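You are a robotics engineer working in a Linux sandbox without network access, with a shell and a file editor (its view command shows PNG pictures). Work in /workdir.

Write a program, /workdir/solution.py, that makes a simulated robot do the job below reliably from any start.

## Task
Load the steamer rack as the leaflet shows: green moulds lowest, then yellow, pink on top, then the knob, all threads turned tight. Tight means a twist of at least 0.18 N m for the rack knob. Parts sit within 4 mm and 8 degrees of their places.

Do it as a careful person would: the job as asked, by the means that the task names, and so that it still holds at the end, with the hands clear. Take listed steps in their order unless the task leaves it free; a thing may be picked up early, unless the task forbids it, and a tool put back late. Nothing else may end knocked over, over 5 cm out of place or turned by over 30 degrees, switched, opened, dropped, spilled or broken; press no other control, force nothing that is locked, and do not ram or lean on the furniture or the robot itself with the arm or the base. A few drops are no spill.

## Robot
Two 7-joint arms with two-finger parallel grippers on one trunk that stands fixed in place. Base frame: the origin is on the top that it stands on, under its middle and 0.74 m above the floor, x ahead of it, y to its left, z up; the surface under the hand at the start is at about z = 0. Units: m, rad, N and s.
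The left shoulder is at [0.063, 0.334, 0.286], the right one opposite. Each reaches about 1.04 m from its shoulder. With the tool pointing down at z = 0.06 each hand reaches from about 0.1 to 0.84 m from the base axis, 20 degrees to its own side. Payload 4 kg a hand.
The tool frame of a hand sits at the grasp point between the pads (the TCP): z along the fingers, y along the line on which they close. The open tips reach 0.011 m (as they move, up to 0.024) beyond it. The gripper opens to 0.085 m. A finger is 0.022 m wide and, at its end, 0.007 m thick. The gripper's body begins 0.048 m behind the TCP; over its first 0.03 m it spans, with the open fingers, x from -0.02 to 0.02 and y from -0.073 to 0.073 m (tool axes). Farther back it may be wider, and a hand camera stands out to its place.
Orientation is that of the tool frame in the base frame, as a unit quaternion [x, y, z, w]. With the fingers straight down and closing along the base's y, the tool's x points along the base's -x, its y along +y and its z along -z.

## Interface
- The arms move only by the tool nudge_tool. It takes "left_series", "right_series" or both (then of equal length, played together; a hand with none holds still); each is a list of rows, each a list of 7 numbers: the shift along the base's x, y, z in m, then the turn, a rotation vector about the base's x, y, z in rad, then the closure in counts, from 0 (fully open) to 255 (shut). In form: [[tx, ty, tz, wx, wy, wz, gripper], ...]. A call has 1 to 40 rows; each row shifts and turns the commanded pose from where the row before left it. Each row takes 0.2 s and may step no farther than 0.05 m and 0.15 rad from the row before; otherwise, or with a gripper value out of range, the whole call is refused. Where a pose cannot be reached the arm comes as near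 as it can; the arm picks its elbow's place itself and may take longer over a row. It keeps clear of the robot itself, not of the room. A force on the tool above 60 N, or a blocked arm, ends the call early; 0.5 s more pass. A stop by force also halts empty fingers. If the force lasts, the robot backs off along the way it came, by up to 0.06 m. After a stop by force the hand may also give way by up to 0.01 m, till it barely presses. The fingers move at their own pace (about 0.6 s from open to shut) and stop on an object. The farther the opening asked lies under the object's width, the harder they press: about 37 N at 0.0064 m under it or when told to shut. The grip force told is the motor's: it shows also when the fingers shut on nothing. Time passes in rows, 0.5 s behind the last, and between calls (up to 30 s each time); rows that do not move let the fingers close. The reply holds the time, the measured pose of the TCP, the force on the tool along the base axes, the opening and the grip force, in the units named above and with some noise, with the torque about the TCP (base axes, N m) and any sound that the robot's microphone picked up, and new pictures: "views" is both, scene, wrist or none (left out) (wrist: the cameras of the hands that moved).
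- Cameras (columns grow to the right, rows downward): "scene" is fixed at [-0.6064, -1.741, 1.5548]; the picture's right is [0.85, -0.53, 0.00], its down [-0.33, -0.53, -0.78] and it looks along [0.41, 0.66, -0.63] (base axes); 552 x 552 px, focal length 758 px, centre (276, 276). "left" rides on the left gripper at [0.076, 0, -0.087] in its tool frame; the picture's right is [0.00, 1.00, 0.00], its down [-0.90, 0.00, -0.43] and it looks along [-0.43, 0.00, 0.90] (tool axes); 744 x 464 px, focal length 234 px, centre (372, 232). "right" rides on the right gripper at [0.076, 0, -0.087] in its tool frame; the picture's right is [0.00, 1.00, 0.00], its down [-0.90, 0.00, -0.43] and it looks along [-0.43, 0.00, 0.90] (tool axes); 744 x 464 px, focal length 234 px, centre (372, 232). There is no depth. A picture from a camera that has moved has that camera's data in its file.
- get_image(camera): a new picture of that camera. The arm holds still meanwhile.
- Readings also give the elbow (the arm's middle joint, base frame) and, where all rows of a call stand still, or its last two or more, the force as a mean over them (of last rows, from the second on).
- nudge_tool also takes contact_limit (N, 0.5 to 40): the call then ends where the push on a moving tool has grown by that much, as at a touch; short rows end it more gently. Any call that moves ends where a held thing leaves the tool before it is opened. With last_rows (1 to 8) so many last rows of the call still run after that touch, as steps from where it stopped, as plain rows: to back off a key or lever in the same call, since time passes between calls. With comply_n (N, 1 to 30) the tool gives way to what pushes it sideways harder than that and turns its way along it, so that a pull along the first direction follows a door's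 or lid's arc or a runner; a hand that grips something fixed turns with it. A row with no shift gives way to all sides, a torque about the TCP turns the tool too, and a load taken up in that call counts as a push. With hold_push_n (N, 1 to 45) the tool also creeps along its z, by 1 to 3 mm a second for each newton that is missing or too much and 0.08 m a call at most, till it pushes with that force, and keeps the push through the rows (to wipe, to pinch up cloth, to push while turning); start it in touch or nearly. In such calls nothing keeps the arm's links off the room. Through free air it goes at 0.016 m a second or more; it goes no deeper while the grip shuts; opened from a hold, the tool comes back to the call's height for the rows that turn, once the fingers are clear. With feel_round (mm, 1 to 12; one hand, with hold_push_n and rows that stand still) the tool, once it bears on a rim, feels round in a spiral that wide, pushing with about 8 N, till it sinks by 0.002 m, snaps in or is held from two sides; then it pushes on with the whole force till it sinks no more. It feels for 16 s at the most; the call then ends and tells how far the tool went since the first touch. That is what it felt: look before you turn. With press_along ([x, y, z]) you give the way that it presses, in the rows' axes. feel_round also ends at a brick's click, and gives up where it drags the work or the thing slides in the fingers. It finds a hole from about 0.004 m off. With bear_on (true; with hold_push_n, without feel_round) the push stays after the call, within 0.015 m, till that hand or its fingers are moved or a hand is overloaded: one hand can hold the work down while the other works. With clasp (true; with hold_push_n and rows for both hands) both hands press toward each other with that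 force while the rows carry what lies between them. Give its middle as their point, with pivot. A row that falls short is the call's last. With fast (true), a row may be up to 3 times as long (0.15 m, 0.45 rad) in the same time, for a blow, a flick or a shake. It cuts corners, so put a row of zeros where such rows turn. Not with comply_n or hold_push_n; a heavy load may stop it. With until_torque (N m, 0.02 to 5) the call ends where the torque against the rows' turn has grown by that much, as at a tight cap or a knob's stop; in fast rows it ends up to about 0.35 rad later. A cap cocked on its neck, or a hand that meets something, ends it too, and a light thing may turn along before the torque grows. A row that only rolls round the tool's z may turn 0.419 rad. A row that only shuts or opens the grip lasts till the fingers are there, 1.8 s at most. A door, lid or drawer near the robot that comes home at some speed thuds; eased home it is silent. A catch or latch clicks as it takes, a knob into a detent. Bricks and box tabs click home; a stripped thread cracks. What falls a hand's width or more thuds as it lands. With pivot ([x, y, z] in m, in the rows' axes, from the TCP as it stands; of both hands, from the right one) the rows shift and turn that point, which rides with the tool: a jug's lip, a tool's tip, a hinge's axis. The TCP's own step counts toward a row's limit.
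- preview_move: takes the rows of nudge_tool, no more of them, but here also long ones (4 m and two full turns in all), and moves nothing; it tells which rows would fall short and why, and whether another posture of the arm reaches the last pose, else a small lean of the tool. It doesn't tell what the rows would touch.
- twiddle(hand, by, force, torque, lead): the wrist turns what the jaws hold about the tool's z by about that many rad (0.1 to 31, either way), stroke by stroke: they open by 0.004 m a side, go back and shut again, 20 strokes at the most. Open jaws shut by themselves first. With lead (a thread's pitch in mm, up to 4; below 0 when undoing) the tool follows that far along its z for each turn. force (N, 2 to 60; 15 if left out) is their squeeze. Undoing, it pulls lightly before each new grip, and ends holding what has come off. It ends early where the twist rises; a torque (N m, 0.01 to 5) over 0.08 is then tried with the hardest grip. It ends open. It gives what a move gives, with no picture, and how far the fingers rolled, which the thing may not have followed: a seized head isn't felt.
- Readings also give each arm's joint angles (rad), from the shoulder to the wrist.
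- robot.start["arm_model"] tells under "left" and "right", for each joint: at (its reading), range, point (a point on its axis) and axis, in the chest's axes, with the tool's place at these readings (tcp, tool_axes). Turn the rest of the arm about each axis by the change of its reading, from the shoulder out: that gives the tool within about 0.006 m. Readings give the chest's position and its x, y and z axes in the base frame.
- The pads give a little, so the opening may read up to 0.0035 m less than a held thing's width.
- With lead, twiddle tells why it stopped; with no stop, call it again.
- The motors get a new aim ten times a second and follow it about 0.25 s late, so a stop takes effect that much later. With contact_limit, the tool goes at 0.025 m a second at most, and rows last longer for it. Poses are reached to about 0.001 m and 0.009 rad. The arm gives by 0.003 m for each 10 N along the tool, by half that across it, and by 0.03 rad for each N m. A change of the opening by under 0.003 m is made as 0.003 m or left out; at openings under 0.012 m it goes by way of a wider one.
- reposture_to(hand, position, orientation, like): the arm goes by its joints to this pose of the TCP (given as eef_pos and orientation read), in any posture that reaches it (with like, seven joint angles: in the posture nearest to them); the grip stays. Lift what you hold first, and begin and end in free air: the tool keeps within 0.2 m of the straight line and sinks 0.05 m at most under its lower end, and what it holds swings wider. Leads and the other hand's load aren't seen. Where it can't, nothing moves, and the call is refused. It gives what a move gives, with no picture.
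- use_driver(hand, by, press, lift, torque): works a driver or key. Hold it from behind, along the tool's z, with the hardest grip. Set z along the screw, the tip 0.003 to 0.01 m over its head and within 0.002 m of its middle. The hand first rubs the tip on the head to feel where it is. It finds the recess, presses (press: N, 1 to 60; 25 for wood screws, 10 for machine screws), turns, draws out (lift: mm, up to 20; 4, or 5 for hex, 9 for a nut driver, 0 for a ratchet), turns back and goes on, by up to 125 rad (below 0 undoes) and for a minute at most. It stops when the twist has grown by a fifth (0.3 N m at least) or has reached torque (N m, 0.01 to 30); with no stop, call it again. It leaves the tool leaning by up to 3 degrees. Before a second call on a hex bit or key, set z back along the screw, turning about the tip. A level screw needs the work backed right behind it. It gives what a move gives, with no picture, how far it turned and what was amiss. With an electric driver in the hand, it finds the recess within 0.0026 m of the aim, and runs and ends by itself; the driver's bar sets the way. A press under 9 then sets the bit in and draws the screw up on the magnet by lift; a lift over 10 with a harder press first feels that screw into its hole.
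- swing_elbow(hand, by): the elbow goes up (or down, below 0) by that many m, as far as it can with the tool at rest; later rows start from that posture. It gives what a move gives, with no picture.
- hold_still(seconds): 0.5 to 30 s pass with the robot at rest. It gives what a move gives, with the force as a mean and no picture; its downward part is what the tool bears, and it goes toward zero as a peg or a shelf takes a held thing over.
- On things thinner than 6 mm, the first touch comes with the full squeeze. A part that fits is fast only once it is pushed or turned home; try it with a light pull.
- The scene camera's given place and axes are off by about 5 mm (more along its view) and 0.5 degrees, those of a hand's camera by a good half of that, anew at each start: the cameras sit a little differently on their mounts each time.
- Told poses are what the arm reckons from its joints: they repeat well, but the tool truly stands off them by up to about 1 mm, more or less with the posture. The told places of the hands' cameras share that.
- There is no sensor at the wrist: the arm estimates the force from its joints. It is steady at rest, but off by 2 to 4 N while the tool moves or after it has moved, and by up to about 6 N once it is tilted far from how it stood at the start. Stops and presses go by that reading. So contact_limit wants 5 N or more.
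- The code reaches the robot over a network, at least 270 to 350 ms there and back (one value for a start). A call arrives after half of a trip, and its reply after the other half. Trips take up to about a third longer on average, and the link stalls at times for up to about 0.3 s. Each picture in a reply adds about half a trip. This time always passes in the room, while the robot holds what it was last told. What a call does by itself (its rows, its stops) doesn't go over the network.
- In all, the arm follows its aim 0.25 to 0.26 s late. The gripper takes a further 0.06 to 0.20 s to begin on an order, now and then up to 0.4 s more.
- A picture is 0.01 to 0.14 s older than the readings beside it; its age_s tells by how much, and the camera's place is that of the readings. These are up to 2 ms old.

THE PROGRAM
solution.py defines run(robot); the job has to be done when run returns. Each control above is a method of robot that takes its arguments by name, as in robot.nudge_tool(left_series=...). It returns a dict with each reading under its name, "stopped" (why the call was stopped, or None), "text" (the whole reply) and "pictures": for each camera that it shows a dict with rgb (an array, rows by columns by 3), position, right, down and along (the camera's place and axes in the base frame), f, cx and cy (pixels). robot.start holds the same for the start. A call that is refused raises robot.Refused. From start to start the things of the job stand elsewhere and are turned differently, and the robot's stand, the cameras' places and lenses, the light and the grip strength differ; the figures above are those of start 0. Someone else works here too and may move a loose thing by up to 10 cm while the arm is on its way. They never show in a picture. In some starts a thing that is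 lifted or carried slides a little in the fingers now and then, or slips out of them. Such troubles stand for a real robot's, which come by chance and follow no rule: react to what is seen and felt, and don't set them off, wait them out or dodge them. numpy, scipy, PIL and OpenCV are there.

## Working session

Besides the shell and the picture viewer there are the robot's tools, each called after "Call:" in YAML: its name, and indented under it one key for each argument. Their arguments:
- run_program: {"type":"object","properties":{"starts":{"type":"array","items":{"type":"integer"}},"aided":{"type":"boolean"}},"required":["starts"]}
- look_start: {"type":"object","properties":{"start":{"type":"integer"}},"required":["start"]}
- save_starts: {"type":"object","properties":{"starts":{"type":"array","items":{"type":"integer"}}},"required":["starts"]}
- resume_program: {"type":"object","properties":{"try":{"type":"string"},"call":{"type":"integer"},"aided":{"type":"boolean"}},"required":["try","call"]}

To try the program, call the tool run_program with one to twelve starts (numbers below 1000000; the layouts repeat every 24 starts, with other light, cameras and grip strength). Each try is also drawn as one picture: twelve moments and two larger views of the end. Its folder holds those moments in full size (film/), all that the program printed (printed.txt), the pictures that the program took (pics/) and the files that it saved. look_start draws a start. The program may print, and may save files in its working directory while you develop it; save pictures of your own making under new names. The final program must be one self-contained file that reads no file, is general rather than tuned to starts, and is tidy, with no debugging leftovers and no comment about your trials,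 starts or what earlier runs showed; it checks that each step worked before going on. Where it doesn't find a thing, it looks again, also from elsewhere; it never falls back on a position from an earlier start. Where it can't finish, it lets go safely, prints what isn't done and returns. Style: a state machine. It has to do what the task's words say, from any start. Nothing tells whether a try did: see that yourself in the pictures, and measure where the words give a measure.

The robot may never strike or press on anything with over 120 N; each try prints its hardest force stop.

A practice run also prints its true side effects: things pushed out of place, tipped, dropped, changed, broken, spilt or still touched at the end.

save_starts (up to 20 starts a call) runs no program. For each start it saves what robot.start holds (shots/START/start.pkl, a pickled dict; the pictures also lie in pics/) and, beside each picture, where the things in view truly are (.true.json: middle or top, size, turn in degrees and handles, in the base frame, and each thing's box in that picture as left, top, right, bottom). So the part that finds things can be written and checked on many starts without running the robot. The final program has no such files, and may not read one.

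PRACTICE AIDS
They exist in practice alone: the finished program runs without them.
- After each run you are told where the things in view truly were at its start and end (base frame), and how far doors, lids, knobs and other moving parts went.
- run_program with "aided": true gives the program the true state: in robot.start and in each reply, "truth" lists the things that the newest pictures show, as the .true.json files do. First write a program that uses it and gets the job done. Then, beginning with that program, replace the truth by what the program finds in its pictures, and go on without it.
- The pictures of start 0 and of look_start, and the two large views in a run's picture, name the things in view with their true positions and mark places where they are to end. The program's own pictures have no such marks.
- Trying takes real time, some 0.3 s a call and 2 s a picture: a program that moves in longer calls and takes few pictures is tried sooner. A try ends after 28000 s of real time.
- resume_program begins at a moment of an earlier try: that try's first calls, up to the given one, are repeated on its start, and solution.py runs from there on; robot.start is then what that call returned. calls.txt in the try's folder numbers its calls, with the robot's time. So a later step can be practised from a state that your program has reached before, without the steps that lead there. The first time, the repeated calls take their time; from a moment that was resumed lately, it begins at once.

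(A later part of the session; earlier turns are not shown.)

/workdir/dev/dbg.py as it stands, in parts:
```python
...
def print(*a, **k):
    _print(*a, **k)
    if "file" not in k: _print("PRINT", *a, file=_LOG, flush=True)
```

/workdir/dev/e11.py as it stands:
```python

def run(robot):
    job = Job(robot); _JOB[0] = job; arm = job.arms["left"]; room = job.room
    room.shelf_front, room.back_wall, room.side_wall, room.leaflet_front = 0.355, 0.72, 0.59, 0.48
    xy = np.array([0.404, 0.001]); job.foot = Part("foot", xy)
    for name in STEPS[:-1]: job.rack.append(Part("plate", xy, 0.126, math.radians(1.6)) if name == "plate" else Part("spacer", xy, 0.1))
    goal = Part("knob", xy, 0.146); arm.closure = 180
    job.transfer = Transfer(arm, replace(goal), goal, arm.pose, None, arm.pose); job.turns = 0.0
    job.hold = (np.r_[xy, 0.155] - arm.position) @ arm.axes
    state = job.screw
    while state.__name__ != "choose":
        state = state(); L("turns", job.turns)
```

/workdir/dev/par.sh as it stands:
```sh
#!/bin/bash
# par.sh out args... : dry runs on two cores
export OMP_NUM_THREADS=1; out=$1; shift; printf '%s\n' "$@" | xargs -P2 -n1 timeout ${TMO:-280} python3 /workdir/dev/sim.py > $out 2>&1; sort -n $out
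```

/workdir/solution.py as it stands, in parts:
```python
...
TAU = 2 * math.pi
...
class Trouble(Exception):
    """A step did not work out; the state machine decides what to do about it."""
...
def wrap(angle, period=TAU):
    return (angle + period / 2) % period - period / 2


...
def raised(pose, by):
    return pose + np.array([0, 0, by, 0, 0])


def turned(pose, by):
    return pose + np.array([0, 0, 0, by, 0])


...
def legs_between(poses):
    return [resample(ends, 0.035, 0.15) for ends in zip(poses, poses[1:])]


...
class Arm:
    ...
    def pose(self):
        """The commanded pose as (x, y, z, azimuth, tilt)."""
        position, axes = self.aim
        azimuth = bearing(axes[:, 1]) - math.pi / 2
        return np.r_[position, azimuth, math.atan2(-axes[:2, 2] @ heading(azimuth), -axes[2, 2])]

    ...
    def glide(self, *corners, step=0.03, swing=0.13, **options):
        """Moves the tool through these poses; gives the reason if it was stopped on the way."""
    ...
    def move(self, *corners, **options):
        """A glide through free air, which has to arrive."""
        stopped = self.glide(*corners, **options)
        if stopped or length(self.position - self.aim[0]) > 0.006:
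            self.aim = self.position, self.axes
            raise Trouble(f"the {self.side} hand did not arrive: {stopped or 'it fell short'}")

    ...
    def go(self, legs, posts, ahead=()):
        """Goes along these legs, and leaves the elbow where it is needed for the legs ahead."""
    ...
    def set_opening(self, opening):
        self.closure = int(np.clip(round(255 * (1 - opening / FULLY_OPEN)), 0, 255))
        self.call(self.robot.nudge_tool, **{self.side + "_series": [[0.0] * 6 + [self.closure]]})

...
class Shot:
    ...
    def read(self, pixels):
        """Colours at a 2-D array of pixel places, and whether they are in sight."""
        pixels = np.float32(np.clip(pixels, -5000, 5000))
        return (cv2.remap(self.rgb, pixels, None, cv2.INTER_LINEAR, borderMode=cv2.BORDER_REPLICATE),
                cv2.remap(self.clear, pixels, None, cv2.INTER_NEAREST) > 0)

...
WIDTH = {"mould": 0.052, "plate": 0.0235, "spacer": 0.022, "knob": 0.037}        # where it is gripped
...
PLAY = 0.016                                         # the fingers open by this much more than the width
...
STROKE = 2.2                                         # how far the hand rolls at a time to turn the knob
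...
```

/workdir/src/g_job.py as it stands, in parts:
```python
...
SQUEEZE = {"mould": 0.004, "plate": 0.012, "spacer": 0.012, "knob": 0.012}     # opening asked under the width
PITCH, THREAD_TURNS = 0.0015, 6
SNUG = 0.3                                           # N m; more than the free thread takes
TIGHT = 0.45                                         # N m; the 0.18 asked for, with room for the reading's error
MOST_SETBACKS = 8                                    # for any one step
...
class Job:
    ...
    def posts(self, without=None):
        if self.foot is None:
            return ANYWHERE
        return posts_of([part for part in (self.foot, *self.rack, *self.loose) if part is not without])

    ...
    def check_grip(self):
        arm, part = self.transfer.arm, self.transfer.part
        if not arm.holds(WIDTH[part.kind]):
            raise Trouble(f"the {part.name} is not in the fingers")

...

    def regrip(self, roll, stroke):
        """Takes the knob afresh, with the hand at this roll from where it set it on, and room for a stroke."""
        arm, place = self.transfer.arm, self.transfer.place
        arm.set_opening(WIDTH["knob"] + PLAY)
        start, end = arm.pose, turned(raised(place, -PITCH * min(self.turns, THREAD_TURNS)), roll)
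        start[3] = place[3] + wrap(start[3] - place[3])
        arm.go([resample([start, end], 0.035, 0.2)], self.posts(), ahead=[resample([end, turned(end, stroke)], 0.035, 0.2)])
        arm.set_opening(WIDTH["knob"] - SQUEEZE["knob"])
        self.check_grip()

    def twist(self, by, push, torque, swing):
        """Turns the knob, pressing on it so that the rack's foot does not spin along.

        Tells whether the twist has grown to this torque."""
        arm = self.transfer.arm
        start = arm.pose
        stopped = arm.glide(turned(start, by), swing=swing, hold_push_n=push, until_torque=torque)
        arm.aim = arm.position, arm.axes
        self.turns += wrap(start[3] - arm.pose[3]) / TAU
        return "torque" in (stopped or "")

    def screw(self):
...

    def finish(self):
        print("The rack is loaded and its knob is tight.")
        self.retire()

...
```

```bash
cd /workdir; python3 - <<'E'
s=open('src/g_job.py').read()
a=s.index("    def twist("); b=s.index("    def finish(")
s=s[:a]+'''    def twist(self, by, **options):
        """Rolls the hand along the thread; tells whether the twist has stopped it."""
        arm = self.transfer.arm
        start = arm.pose
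        stopped = arm.glide(turned(raised(start, PITCH * by / TAU), by), **options)
        self.turns += wrap(start[3] - arm.pose[3]) / TAU
        return "torque" in (stopped or "")

    def screw(self):
        """Runs the knob down its thread, stroke by stroke, till it is nearly home."""
        while self.turns < THREAD_TURNS - 0.2:
            self.regrip(0, -STROKE)
            if self.twist(-min(STROKE, TAU * (THREAD_TURNS - 0.1 - self.turns)), until_torque=TIGHT + 0.1):
                break
        return self.tighten

    def pressed_tight(self):
        """A slow stroke, pressing on the knob so that the rack's foot does not spin along."""
        arm = self.transfer.arm
        self.regrip(-0.5, -0.45)
        tight = self.twist(-0.45, swing=0.018, hold_push_n=PUSH, until_torque=TIGHT)
        arm.set_opening(WIDTH["knob"] + PLAY)
        if not tight:                                # the push has left the commanded pose lower
            arm.glide(raised(arm.pose, 0.0005 * PUSH))
            arm.aim = arm.position, arm.axes
        return tight

    def tighten(self):
        """The knob is tight once the twist has stopped two strokes running."""
        if self.turns > THREAD_TURNS + 2:
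            print("The knob turns without getting tight.")
            return self.unscrew
        if not (self.pressed_tight() and self.pressed_tight()):
            return self.screw
        if self.turns < THREAD_TURNS - 2:
            print("The knob jams before it is down.")
            return self.unscrew
        return self.release

    def unscrew(self):
        """Takes a knob that has not run true off its thread again."""
        while self.turns > -1:
            self.regrip(-STROKE, STROKE)
            self.twist(STROKE)
        self.turns = None
        raise Trouble("the knob has to be set on afresh")

'''+s[b:]
s=s.replace('''SNUG = 0.3                                           # N m; more than the free thread takes
''','''PUSH = 14                                            # N, on the knob while it is tightened
''')
open('src/g_job.py','w').write(s)
E
cat src/*.py dev/dbg.py dev/e11.py > solution.py
```

```text
(no output)
```

Call:
resume_program:
  try: "019_start7"
  call: 283
  aided: true

```text
start 7: the program crashed; ended at 830 s after 51 calls; force stops 0; side effects: none; picture: runs/022_start7/film.png
truly, at the start (base frame, m): steamer rack foot middle [0.404, 0.001, 0.081], turned -52.0 degrees; steamer plate middle [0.308, 0.367, 0.014], turned -90.0 degrees; green cake mould middle [0.358, -0.24, 0.021], turned -90.0 degrees; green cake mould middle [0.28, -0.162, 0.021], turned -90.0 degrees; green cake mould middle [0.452, -0.311, 0.021], turned 166.0 degrees; rack spacer middle [0.358, 0.537, 0.013], turned -117.0 degrees; steamer plate middle [0.308, 0.203, 0.014], turned -90.0 degrees; yellow cake mould middle [0.28, -0.318, 0.021], turned -90.0 degrees; yellow cake mould middle [0.358, -0.162, 0.021], turned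 -90.0 degrees; yellow cake mould middle [0.436, -0.24, 0.021], turned -90.0 degrees; rack spacer middle [0.504, 0.497, 0.013], turned -67.0 degrees; steamer plate middle [0.449, 0.285, 0.014], turned -90.0 degrees; pink cake mould middle [0.272, -0.235, 0.021], turned -7.0 degrees; pink cake mould middle [0.358, -0.318, 0.021], turned -90.0 degrees; pink cake mould middle [0.459, -0.154, 0.021], turned -38.0 degrees; rack knob middle [0.463, 0.165, 0.024], turned -90.0 degrees
truly, at the end (base frame, m): steamer rack foot middle [0.404, 0.0, 0.081], turned -52.0 degrees; steamer plate middle [0.404, -0.001, 0.136], turned 30.0 degrees; green cake mould middle [0.38, -0.04, 0.036], turned -105.0 degrees; green cake mould middle [0.45, -0.001, 0.036], turned -90.0 degrees; steamer plate middle [0.404, -0.001, 0.044], turned -91.0 degrees; yellow cake mould middle [0.449, -0.001, 0.082], turned -30.0 degrees; yellow cake mould middle [0.381, -0.04, 0.082], turned -44.0 degrees; steamer plate middle [0.404, -0.001, 0.09], turned 150.0 degrees; pink cake mould middle [0.45, 0.0, 0.128], turned 8.0 degrees; pink cake mould middle [0.381, 0.039, 0.128], turned -48.0 degrees; pink cake mould middle [0.381, -0.042, 0.128], turned -24.0 degrees; rack knob middle [0.404, 0.0, 0.169], turned -134.0 degrees; mould tray middle [0.358, -0.24, 0.007], turned -90.0 degrees; red tea towel middle [0.347, -0.475, 0.018], its own corners [[0.403, -0.417, 0.001], [0.441, -0.461, 0.001], [0.25, -0.561, 0.001], [0.279, -0.359, 0.01]], 24% lying open; rack tray middle [0.378, 0.285, 0.007], turned -90.0 degrees; steamer leaflet middle [0.631, -0.371, 0.133], turned -90.0 degrees
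Traceback (most recent call last):
  File "solution.py", line 1829, in run
    state = state(); L("turns", job.turns)
  File "solution.py", line 1788, in g
    try: n = f(self)
             ~^^^^^^
  File "solution.py", line 1647, in screw
    self.regrip(0, -STROKE)
    ~~~~~~~~~~~^^^^^^^^^^^^
  File "solution.py", line 1632, in regrip
    arm.go([resample([start, end], 0.035, 0.2)], self.posts(), ahead=[resample([end, turned(end, stroke)], 0.035, 0.2)])
    ~~~~~~^^^^^^^^^^^^^^^^^^^^^^^^^^^^^^^^^^^^^^^^^^^^^^^^^^^^^^^^^^^^^^^^^^^^^^^^^^^^^^^^^^^^^^^^^^^^^^^^^^^^^^^^^^^^^^
  File "solution.py", line 737, in go
    self.move(*(leg[1:] for leg in legs[:count]))
    ~~~~~~~~~^^^^^^^^^^^^^^^^^^^^^^^^^^^^^^^^^^^^
  File "solution.py", line 715, in move
    raise Trouble(f"the {self.side} hand did not arrive: {stopped or 'it fell short'}")
<run_path>.Trouble: the left hand did not arrive: it fell short
```

```bash
cd /workdir; grep -E 'until|turns|==|disc|fit' runs/022_start7/log.txt | cut -c1-250 | sed 's/ q \[.*\] stop/ stop/'; sort -n /tmp/a.txt | cut -c1-300
```

```text
== screw (rack 14)
  #4 t651.9 l 26 {'until_torque': 0.55} pos [0.4049 0.0012 0.2036] F [1.2, 4.6, 0.2] M [-0.11, -0.22, -0.07] open 0.0374 grip 35.7 stop None 
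  #9 t669.1 l 26 {'until_torque': 0.55} pos [0.4048 0.0007 0.2031] F [-1.2, 4.9, 0.2] M [-0.53, -0.43, 0.05] open 0.0374 grip 35.6 stop None 
  #13 t684.7 l 26 {'until_torque': 0.55} pos [0.4047 0.0008 0.2029] F [0.9, 4.3, 0.8] M [-0.19, -0.08, 0.08] open 0.0374 grip 35.8 stop None 
  #17 t700.6 l 26 {'until_torque': 0.55} pos [0.4049 0.0007 0.2034] F [0.4, 6.6, 0.2] M [-0.31, -0.28, 0.13] open 0.0374 grip 36.0 stop None 
  #21 t716.0 l 26 {'until_torque': 0.55} pos [0.4049 0.0006 0.203 ] F [0.8, 1.9, 0.6] M [0.18, -0.13, -0.1] open 0.0374 grip 36.0 stop None 
  #25 t730.9 l 26 {'until_torque': 0.55} pos [0.4048 0.0007 0.2031] F [1.5, 2.2, 0.6] M [0.13, -0.17, -0.08] open 0.0374 grip 36.2 stop None 
  #29 t745.7 l 26 {'until_torque': 0.55} pos [0.405  0.0004 0.2031] F [-0.3, 5.1, 1.1] M [-0.44, -0.34, 0.13] open 0.0374 grip 35.6 stop None 
  #33 t760.5 l 26 {'until_torque': 0.55} pos [0.4047 0.0002 0.2031] F [1.5, 3.5, -0.4] M [-0.1, 0.02, 0.09] open 0.0374 grip 35.4 stop None 
  #37 t775.0 l 26 {'until_torque': 0.55} pos [0.4048 0.0004 0.2033] F [3.2, 3.3, -0.1] M [-0.07, -0.02, 0.09] open 0.0374 grip 35.9 stop None 
  #41 t790.9 l 26 {'until_torque': 0.55} pos [0.4047 0.0003 0.203 ] F [1.8, 2.9, -1.2] M [-0.18, -0.08, -0.06] open 0.0374 grip 35.8 stop None 
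  #45 t807.8 l 26 {'until_torque': 0.55} pos [0.4047 0.0002 0.2028] F [1.8, 2.1, -0.1] M [-0.09, -0.28, 0.15] open 0.0374 grip 36.0 stop None 
  #49 t822.6 l 26 {'until_torque': 0.55} pos [0.4045 0.0001 0.2032] F [1.0, 2.4, -0.1] M [-0.09, -0.11, 0.05] open 0.0374 grip 36.1 stop None 
0 cpu28 t482 sw35 [m] [m] 42 10 5 7 13 10v30 survey86s pL1.4 mR0.5 mR0.6 mR0.6 sL3.4 pL2.6 mR0.8 mR0.4 mR0.4 sL2.3 pL2.4 mR0.7 mR0.4 mR0.3 kL2.2
0 cpu40 t468 sw32 42 10 5 7 13 10v30 survey86s pL1.4 mR0.5 mR0.6 mR0.6 sL3.4 pL2.6 mR0.9 mR0.3 mR0.6 sL2.3 pL2.4 mR0.4 mR0.4 mR0.3 kL2.2
No way was found to bring a yellow mould to the rack.
1 cpu45 t491 sw29 [m] [m] 38v30 4 5 7 13 9v30 survey76s pL1.0 mR2.1 mR2.3 mR1.2 sL1.1 pL0.8 mR0.4 mR0.5 mR3.1 sL1.0 pL1.1 mR2.8 mR2.8 mR1.1 kL0.5
2 cpu31 t487 sw43 [m] 11 10 7 5 10 10 survey52s pL1.5 mR0.5 mR0.9 mR0.5 sL3.5 pL1.7 mR0.8 mR0.9 mL1.2 sL0.9 pL1.0 mR1.7 mR0.4 mR0.3 kL0.4
3 cpu24 t409 sw14 38 5 5 5 13 10v30 survey76s pL0.7 mR0.4 mR0.5 mR1.0 sL0.7 pL0.7 mR0.6 mR0.4 mR0.4 sL0.9 pL0.8 mR0.6 mR0.3 mR0.3 kL0.8
4 cpu30 t485 sw29 [m] [m] 23v30 3 5 21 13 10v30 survey75s pL1.1 mR0.5 mR1.0 mR1.8 sL0.5 pL0.9 mR0.4 mR0.9 mR1.6 sL2.9 pL2.7 mR1.1 mR0.4 mR0.3 kL~2.1 kL2.0
5 cpu31 t442 sw20 12v30 14 5 8 5 5 survey48s pL0.7 mR0.4 mR0.3 mR0.4 sL1.1 pL0.9 mR0.9 mR0.3 mR0.2 sL2.0 pL1.2 mR0.6 mR0.3 mR0.3 kL0.5
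6 cpu65 t483 sw26 [m] [m] 9 10 5 5 13 5 survey46s pL2.4 mR0.6 mR0.8 mR0.9 sL2.6 pL2.5 mR1.9 mR0.3 mR~3.0(29s) mR2.0 sL2.7 pL3.0 mR1.4 mR0.4 mR0.3 kL1.9
7 cpu40 t430 sw18 11 7 5 8 5 5 survey39s pL0.7 mR0.4 mR0.3 mR0.4 sL1.2 pL0.8 mR0.6 mR0.3 mR0.3 sL1.3 pL2.2(12s) mR0.4 mR0.3 mR0.4 kL0.3
8 cpu28 t432 sw22 16 7 5 11 5 5 survey48s pL0.6 mR0.4 mR0.3 mR0.4 sL0.9 pL0.9 mR0.9 mR0.2 mR0.2 sL1.2 pL1.3 mR0.4 mR0.3 mR0.3 kL0.5
9 cpu24 t421 sw22 27 8 5 23 13 10 survey85s pL0.9 mR0.6 mR0.3 mR0.5 sL0.6 pL0.7 mR0.6 mR0.4 mR0.3 sL0.7 pL0.6 mR0.6 mR0.2 mR0.3 kL0.4
10 cpu29 t409 sw18 29 5 5 5 13 9 survey66s pL0.8 mR2.0 mR2.2 mR1.1 sL0.7 pL0.8 mR0.6 mR0.4 mR0.5 sL0.7 pL0.7 mR0.4 mR0.3 mR0.3 kL0.4
11 cpu33 t443 sw23 43v30 7 5 7 13 14 survey88s pL1.2 mR0.8 mR0.5 mR1.9 sL0.6 pL0.6 mR0.4 mR0.4 mR0.4 sL0.6 pL0.6 mR0.4 mR0.3 mR0.3 kL0.8
12 cpu23 t419 sw16 11 5 5 5 5 5 survey35s pL0.7 mR0.3 mR0.3 mR0.4 sL0.7 pL0.8 mR1.3 mR0.3 mR0.3 sL0.9 pL1.3 mR0.6 mR0.4 mR0.3 kL0.5
13 cpu20 t410 sw14 11 7 5 8 5 5 survey39s pL0.7 mR0.4 mR0.3 mR0.4 sL1.6 pL0.9 mR0.7 mR0.3 mR0.3 sL1.0 pL1.2 mR0.5 mR0.3 mR0.3 kL0.5
14 cpu23 t406 sw18 12 7 5 5 5 5 survey38s pL1.0 mR0.4 mR0.3 mR0.4 sL0.6 pL1.3 mR2.6 mR1.6 mR1.4 sL0.9 pL1.0 mR1.4 mR0.3 mR0.3 kL0.5
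15 cpu25 t455 sw26 27 8 5 21 13 10v30 survey83s pL1.1 mR0.5 mR0.6 mR1.3 sL0.5 pL1.6 mR0.9 mR0.6 mR0.4 sL0.6 pL0.7 mR0.4 mR0.3 mR0.3 kL0.7
16 cpu20 t412 sw12 33v30 4 5 10 13 10v30 survey74s pL0.8 mR0.4 mR0.5 mR1.0 sL1.3 pL0.9 mR0.8 mR0.3 mR0.4 sL0.6 pL0.8 mR0.3 mR0.3 mR0.5 kL0.4
17 cpu25 t304 sw24 [m] 34v30 6 5 10 16 5 survey74s pL1.0 mR1.0 mR0.9 mR2.5 sL0.6 pL0.5 mR2.4 mR1.1 FAIL yellow mould no way l[ 0.4  0.   1.1  2.2 -0.   1.  -2. ] r[-0.4  0.1  1.1  2.1 -0.1  1.  -0.8]
17 cpu48 t512 sw36 34v30 6 5 10 16 5 survey74s pL1.0 mR1.0 mR0.9 mR2.5 sL0.6 pL0.5 mR2.4 mR1.1 mR0.5 sL0.9 pL0.8 mR1.6(10s) mR0.4 mR0.5 kL0.4
18 cpu25 t359 sw6 9 7 5 5 5 5 survey35s pL0.9 mR0.3 mR0.3 mR0.4 sL0.7 pL0.7 mR1.9 mR0.3 mR0.2 sL0.5 pL0.6 mR0.3 mR0.3 mR0.3 kL0.3
19 cpu24 t404 sw15 9 7 5 5 5 5 survey35s pL1.6 mR0.4 mR0.3 mR0.4 sL0.8 pL0.8 mR0.6 mR0.3 mR0.3 sL0.9 pL1.1 mR0.5 mR0.3 mR0.3 kL0.5
20 cpu26 t455 sw27 34 10 5 7 13 5 survey74s pL0.8 mR0.5 mR0.4 mR0.5 sL0.8 pL0.6 mR1.3 mR0.5 mR0.3 sL0.7 pL0.5 mR0.5 mR0.3 mR0.3 kL0.4
21 cpu28 t456 sw30 38v30 6 8 19 13 9v30 survey92s pL0.8 mR0.5 mR0.3 mR0.8 sL0.8 pL0.7 mR0.6 mR0.7 mR0.4 sL3.2 pL2.5 mR0.4 mR0.3 mR0.3 kL2.1
22 cpu23 t402 sw16 8v30 3 5 8 5 5 survey33s pL1.2 mR0.4 mR0.3 mR0.3 sL1.6 pL1.0 mR0.5 mR0.2 mR0.2 sL0.9 pL1.1 mR1.1 mR0.3 mR0.3 kL0.4
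23 cpu29 t421 sw20 8 5 5 5 5 5 survey32s pL0.8 mR1.0 mR0.6 mR0.4 sL1.4 pL0.8 mR0.6 mR0.3 mR0.2 sL3.5 pL2.3 mR0.9 mR0.3 mR0.2 kL1.9
```

```bash
cd /workdir; python3 - <<'E'
s=open('src/g_job.py').read()
a=s.index("    def regrip("); b=s.index("    def screw(")
s=s[:a]+'''    def regrip(self, roll, stroke):
        """Takes the knob afresh, with the hand at this roll from where it set it on, and room for a stroke."""
        arm, place = self.transfer.arm, self.transfer.place
        arm.set_opening(WIDTH["knob"] + PLAY)
        arm.aim = arm.position, arm.axes
        place = raised(place, -PITCH * min(self.turns, THREAD_TURNS))
        start, end = turned(place, wrap(arm.pose[3] - place[3])), turned(place, roll)
        arm.move(start)
        arm.go(legs_between([start, end]), self.posts(), ahead=legs_between([end, turned(end, stroke)]))
        arm.set_opening(WIDTH["knob"] - SQUEEZE["knob"])
        self.check_grip()

    def twist(self, by, **options):
        """Rolls the hand with the knob; tells whether the twist has stopped it."""
        arm = self.transfer.arm
        start = arm.pose
        stopped = arm.glide(turned(start, by), **options)
        self.turns += wrap(start[3] - arm.pose[3]) / TAU
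        return "torque" in (stopped or "")

'''+s[b:]
s=s.replace('''            arm.glide(raised(arm.pose, 0.0005 * PUSH))
            arm.aim = arm.position, arm.axes
''','''            arm.glide(raised(arm.pose, 0.0005 * PUSH))
''')
open('src/g_job.py','w').write(s)
E
cat src/*.py dev/dbg.py dev/e11.py > solution.py
(VIEWS=0 TMO=900 nohup dev/par.sh /tmp/a.txt 17:2 17:3 1:2 1:3 2:2 2:3 4:2 4:3 6:2 6:3 0:2 0:3 20:2 20:3 21:2 21:3 10:2 10:3 14:2 14:3 > /tmp/a.out 2>&1 &)
```

```text
(no output)
```

Call:
resume_program:
  try: "019_start7"
  call: 283
  aided: true

```text
start 7: the program crashed; ended at 990 s after 119 calls; force stops 0; side effects: none; picture: runs/023_start7/film.png
truly, at the start (base frame, m): steamer rack foot middle [0.404, 0.001, 0.081], turned -52.0 degrees; steamer plate middle [0.308, 0.367, 0.014], turned -90.0 degrees; green cake mould middle [0.358, -0.24, 0.021], turned -90.0 degrees; green cake mould middle [0.28, -0.162, 0.021], turned -90.0 degrees; green cake mould middle [0.452, -0.311, 0.021], turned 166.0 degrees; rack spacer middle [0.358, 0.537, 0.013], turned -117.0 degrees; steamer plate middle [0.308, 0.203, 0.014], turned -90.0 degrees; yellow cake mould middle [0.28, -0.318, 0.021], turned -90.0 degrees; yellow cake mould middle [0.358, -0.162, 0.021], turned -90.0 degrees; yellow cake mould middle [0.436, -0.24, 0.021], turned -90.0 degrees; rack spacer middle [0.504, 0.497, 0.013], turned -67.0 degrees; steamer plate middle [0.449, 0.285, 0.014], turned -90.0 degrees; pink cake mould middle [0.272, -0.235, 0.021], turned -7.0 degrees; pink cake mould middle [0.358, -0.318, 0.021], turned -90.0 degrees; pink cake mould middle [0.459, -0.154, 0.021], turned -38.0 degrees; rack knob middle [0.463, 0.165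, 0.024], turned -90.0 degrees
truly, at the end (base frame, m): steamer rack foot middle [0.403, 0.001, 0.081], turned -56.0 degrees; steamer plate middle [0.403, 0.001, 0.136], turned 22.0 degrees; green cake mould middle [0.377, -0.037, 0.036], turned -110.0 degrees; green cake mould middle [0.45, -0.004, 0.036], turned -95.0 degrees; steamer plate middle [0.403, 0.0, 0.044], turned -95.0 degrees; yellow cake mould middle [0.449, -0.005, 0.082], turned -35.0 degrees; yellow cake mould middle [0.376, -0.036, 0.082], turned -51.0 degrees; steamer plate middle [0.403, 0.0, 0.09], turned 144.0 degrees; pink cake mould middle [0.449, -0.005, 0.128], turned 2.0 degrees; pink cake mould middle [0.386, 0.043, 0.128], turned -43.0 degrees; pink cake mould middle [0.376, -0.036, 0.128], turned -27.0 degrees; rack knob middle [0.403, 0.001, 0.166], turned -90.0 degrees; red tea towel middle [0.347, -0.475, 0.018], its own corners [[0.403, -0.417, 0.001], [0.441, -0.461, 0.001], [0.25, -0.561, 0.001], [0.279, -0.359, 0.01]], 24% lying open; rack tray middle [0.378, 0.285, 0.007], turned -90.0 degrees; mould tray middle [0.358, -0.24, 0.007], turned -90.0 degrees
Traceback (most recent call last):
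  File "solution.py", line 1830, in run
    state = state(); L("turns", job.turns)
  File "solution.py", line 1789, in g
    try: n = f(self)
             ~^^^^^^
  File "solution.py", line 1622, in check
    raise Trouble(f"the {goal.name} is not seen in its place")
<run_path>.Trouble: the knob is not seen in its place
```

```bash
cd /workdir; grep -E 'until|turns|==|disc|fit' runs/023_start7/log.txt | cut -c1-210 | sed 's/ q \[.*\] stop/ stop/' | tail -42; sort -n /tmp/a.txt | cut -c1-300 | grep -E 'FAIL|~'; wc -l /tmp/a.txt
```

```text
  #16 t688.2 l 26 {'until_torque': 0.55} pos [0.4046 0.0013 0.2017] F [-1.2, 0.9, 0.4] M [-0.06, -0.25, 0.13] open 0.0374 grip 35.4 stop None 
  #21 t704.8 l 26 {'until_torque': 0.55} pos [0.405  0.0015 0.2017] F [-0.5, 4.4, 0.1] M [-0.36, -0.59, 0.02] open 0.0374 grip 35.5 stop None 
  #26 t720.8 l 26 {'until_torque': 0.55} pos [0.4048 0.0011 0.201 ] F [-0.8, 3.8, -0.1] M [-0.22, -0.3, 0.16] open 0.0374 grip 35.6 stop None 
  #31 t736.8 l 26 {'until_torque': 0.55} pos [0.4049 0.0014 0.201 ] F [1.8, 3.6, 1.2] M [-0.12, -0.03, 0.21] open 0.0374 grip 35.4 stop None 
  #36 t752.8 l 26 {'until_torque': 0.55} pos [0.4054 0.0014 0.2002] F [2.4, 4.7, 1.2] M [-0.28, -0.06, 0.06] open 0.0374 grip 35.7 stop None 
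  #41 t770.1 l 26 {'until_torque': 0.55} pos [ 0.4031 -0.0023  0.2003] F [3.9, -2.4, 0.4] M [-0.27, 0.07, -0.17] open 0.0374 grip 36.5 stop None 
  #46 t786.2 l 26 {'until_torque': 0.55} pos [0.403  0.0018 0.2023] F [0.1, -4.6, 3.9] M [0.35, 0.19, -0.03] open 0.0382 grip 36.2 stop None 
  #51 t803.4 l 26 {'until_torque': 0.55} pos [0.4035 0.0025 0.1964] F [-1.1, 1.7, 0.8] M [-0.3, -0.39, 0.03] open 0.0382 grip 36.3 stop None 
  #56 t820.2 l 26 {'until_torque': 0.55} pos [0.4033 0.0017 0.1981] F [-1.5, 6.4, 0.7] M [-0.27, -0.07, 0.12] open 0.0382 grip 36.4 stop None 
  #61 t836.4 l 26 {'until_torque': 0.55} pos [0.403  0.0014 0.1984] F [-2.1, 3.9, 2.1] M [-0.4, -0.21, -0.03] open 0.0382 grip 35.6 stop None 
  #66 t852.5 l 26 {'until_torque': 0.55} pos [0.4032 0.0016 0.1971] F [-1.6, 4.8, 0.6] M [-0.01, -0.28, -0.05] open 0.0382 grip 36.1 stop None 
  #71 t868.9 l 26 {'until_torque': 0.55} pos [0.4032 0.0008 0.1967] F [-3.0, 2.7, 0.5] M [-0.15, -0.62, -0.13] open 0.0382 grip 35.7 stop None 
  #76 t884.9 l 26 {'until_torque': 0.55} pos [0.4036 0.0016 0.1955] F [1.1, 5.0, 0.9] M [-0.5, -0.1, -0.04] open 0.0382 grip 36.0 stop None 
  #81 t900.5 l 26 {'until_torque': 0.55} pos [0.4035 0.0009 0.1959] F [-0.2, 1.8, 0.0] M [-0.36, -0.18, 0.0] open 0.0382 grip 35.8 stop None 
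  #86 t915.5 l 22 {'until_torque': 0.55} pos [0.4033 0.0005 0.1953] F [-3.3, 2.0, 0.2] M [-0.05, -0.23, -0.05] open 0.0382 grip 35.3 stop None 
turns 5.9
== tighten (rack 14)
  #91 t931.9 l 38 {'hold_push_n': 14, 'until_torque': 0.45} pos [0.4036 0.001  0.1947] F [-3.9, 5.4, 14.1] M [-0.36, -0.07, -0.24] open 0.0374 grip 35.9 stop None 
turns 5.971619724391354
== screw (rack 14)
turns 5.971619724391354
== tighten (rack 14)
  #98 t948.7 l 38 {'hold_push_n': 14, 'until_torque': 0.45} pos [0.4036 0.0008 0.1948] F [-3.0, 4.8, 12.4] M [-0.2, -0.16, -0.01] open 0.0382 grip 35.3 stop None 
turns 6.043239448782707
== screw (rack 14)
turns 6.043239448782707
== tighten (rack 14)
  #105 t966.1 l 38 {'hold_push_n': 14, 'until_torque': 0.45} pos [0.4038 0.0013 0.1946] F [-1.3, 1.0, -0.3] M [-0.2, -0.22, -0.07] open 0.0374 grip 35.7 stop stoppe
  #111 t975.3 l 38 {'hold_push_n': 14, 'until_torque': 0.45} pos [0.4039 0.0011 0.1949] F [-2.0, 0.6, 1.2] M [-0.04, -0.44, -0.01] open 0.0374 grip 36.0 stop stoppe
turns 6.0968127522546745
== release (rack 14)
turns None
== check (rack 15)
  fit plate n1 -> [0.4065 0.0022] base 0.1260 yaw 1.6 d [ 1.1 -0.1  0. ] match [0.46]
  fit plate n1 -> [0.4059 0.002 ] base 0.1260 yaw -8.0 d [-0.6 -0.1  0. ] match [0.29]
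  disc plate None
  fit plate n1 -> [0.405  0.0044] base 0.1260 yaw 1.6 d [ 0.4 -0.5  0. ] match [0.24]
  fit plate n1 -> [0.4051 0.0047] base 0.1260 yaw -8.3 d [0.1 0.3 0. ] match [0.24]
  disc plate None
  fit plate n1 -> [ 0.4052 -0.0015] base 0.1260 yaw 1.6 d [-0.3 -1.1  0. ] match [0.34]
  fit plate n1 -> [ 0.4055 -0.0013] base 0.1260 yaw -7.8 d [0.2 0.2 0. ] match [0.32]
  disc plate None
0 cpu10 t79 sw1 [m] [m] survey0s pL1.5 mR1.3 mR0.7 FAIL green mould no way l[ 0.5  0.1  0.3  2.1 -0.   1.   1.9] r[-1.9  0.1 -0.6  2.1  0.1  1.   1.4]
1 cpu16 t88 sw5 [m] [m] survey0s pL0.8 mR2.0 mR2.3 FAIL green mould no way l[ 1.4  0.6  1.9  2.1 -0.6  1.3 -2.2] r[ 1.  -0.1  2.4  2.1  0.1  1.   1.9]
4 cpu14 t103 sw8 [m] [m] survey0s pL1.2 mR0.8 mR1.9 FAIL green mould no way l[ 0.5  0.1  0.4  2.1 -0.   1.   1.4] r[ 1.1 -0.1  2.4  2.1  0.1  1.   2. ]
4 cpu38 t410 sw26 [p] [m] survey0s pL1.2 mR0.8 mR1.9 mR2.5 sL0.8 pL0.9 mR2.5 mR1.9 mR0.5 sL3.6 pL2.6 mR0.7 mR0.6 mR0.3 kL~2.5 kL1.9
6 cpu12 t76 sw2 [m] [m] survey0s pL2.3 mR0.4 mR0.8 FAIL green mould no way l[-2.7 -0.7 -1.3  2.1 -0.7  1.3 -1.9] r[-2.4  0.7 -1.7  2.1  0.7  1.3  2. ]
10 cpu10 t64 sw2 [m] [m] survey0s pL0.6 mR1.8 mR2.2 FAIL green mould no way l[ 0.2  0.1  0.1  2.1 -0.   1.   1.1] r[ 0.9 -0.1  2.3  2.1  0.1  1.   1.4]
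14 cpu8 t74 sw2 [m] [m] survey0s pL0.6 mR0.3 mR0.3 FAIL green mould no way l[-1.4  0.1 -0.8  2.1  0.1  1.   2. ] r[-2.4  0.7 -1.7  2.1  0.7  1.3  0.2]
17 cpu18 t279 sw19 [s] [m] survey0s pL1.3 mR1.4 mR0.9 mL0.5 sL1.1 pL0.5 mR0.7 mR0.4 mR0.4 FAIL spacer no way l[ 0.5  0.7  2.   2.2 -0.7  1.4 -1. ] r[-2.4  0.7 -1.7  2.1  0.7  1.3  0.1]
21 cpu13 t84 sw5 [m] [m] survey0s pL0.7 mR2.2 mR0.9 FAIL green mould no way l[ 0.3  0.1  0.2  2.1 -0.   1.   2.1] r[-2.2  1.1 -2.   2.1  0.9  1.7  0.5]
28 /tmp/a.txt
```

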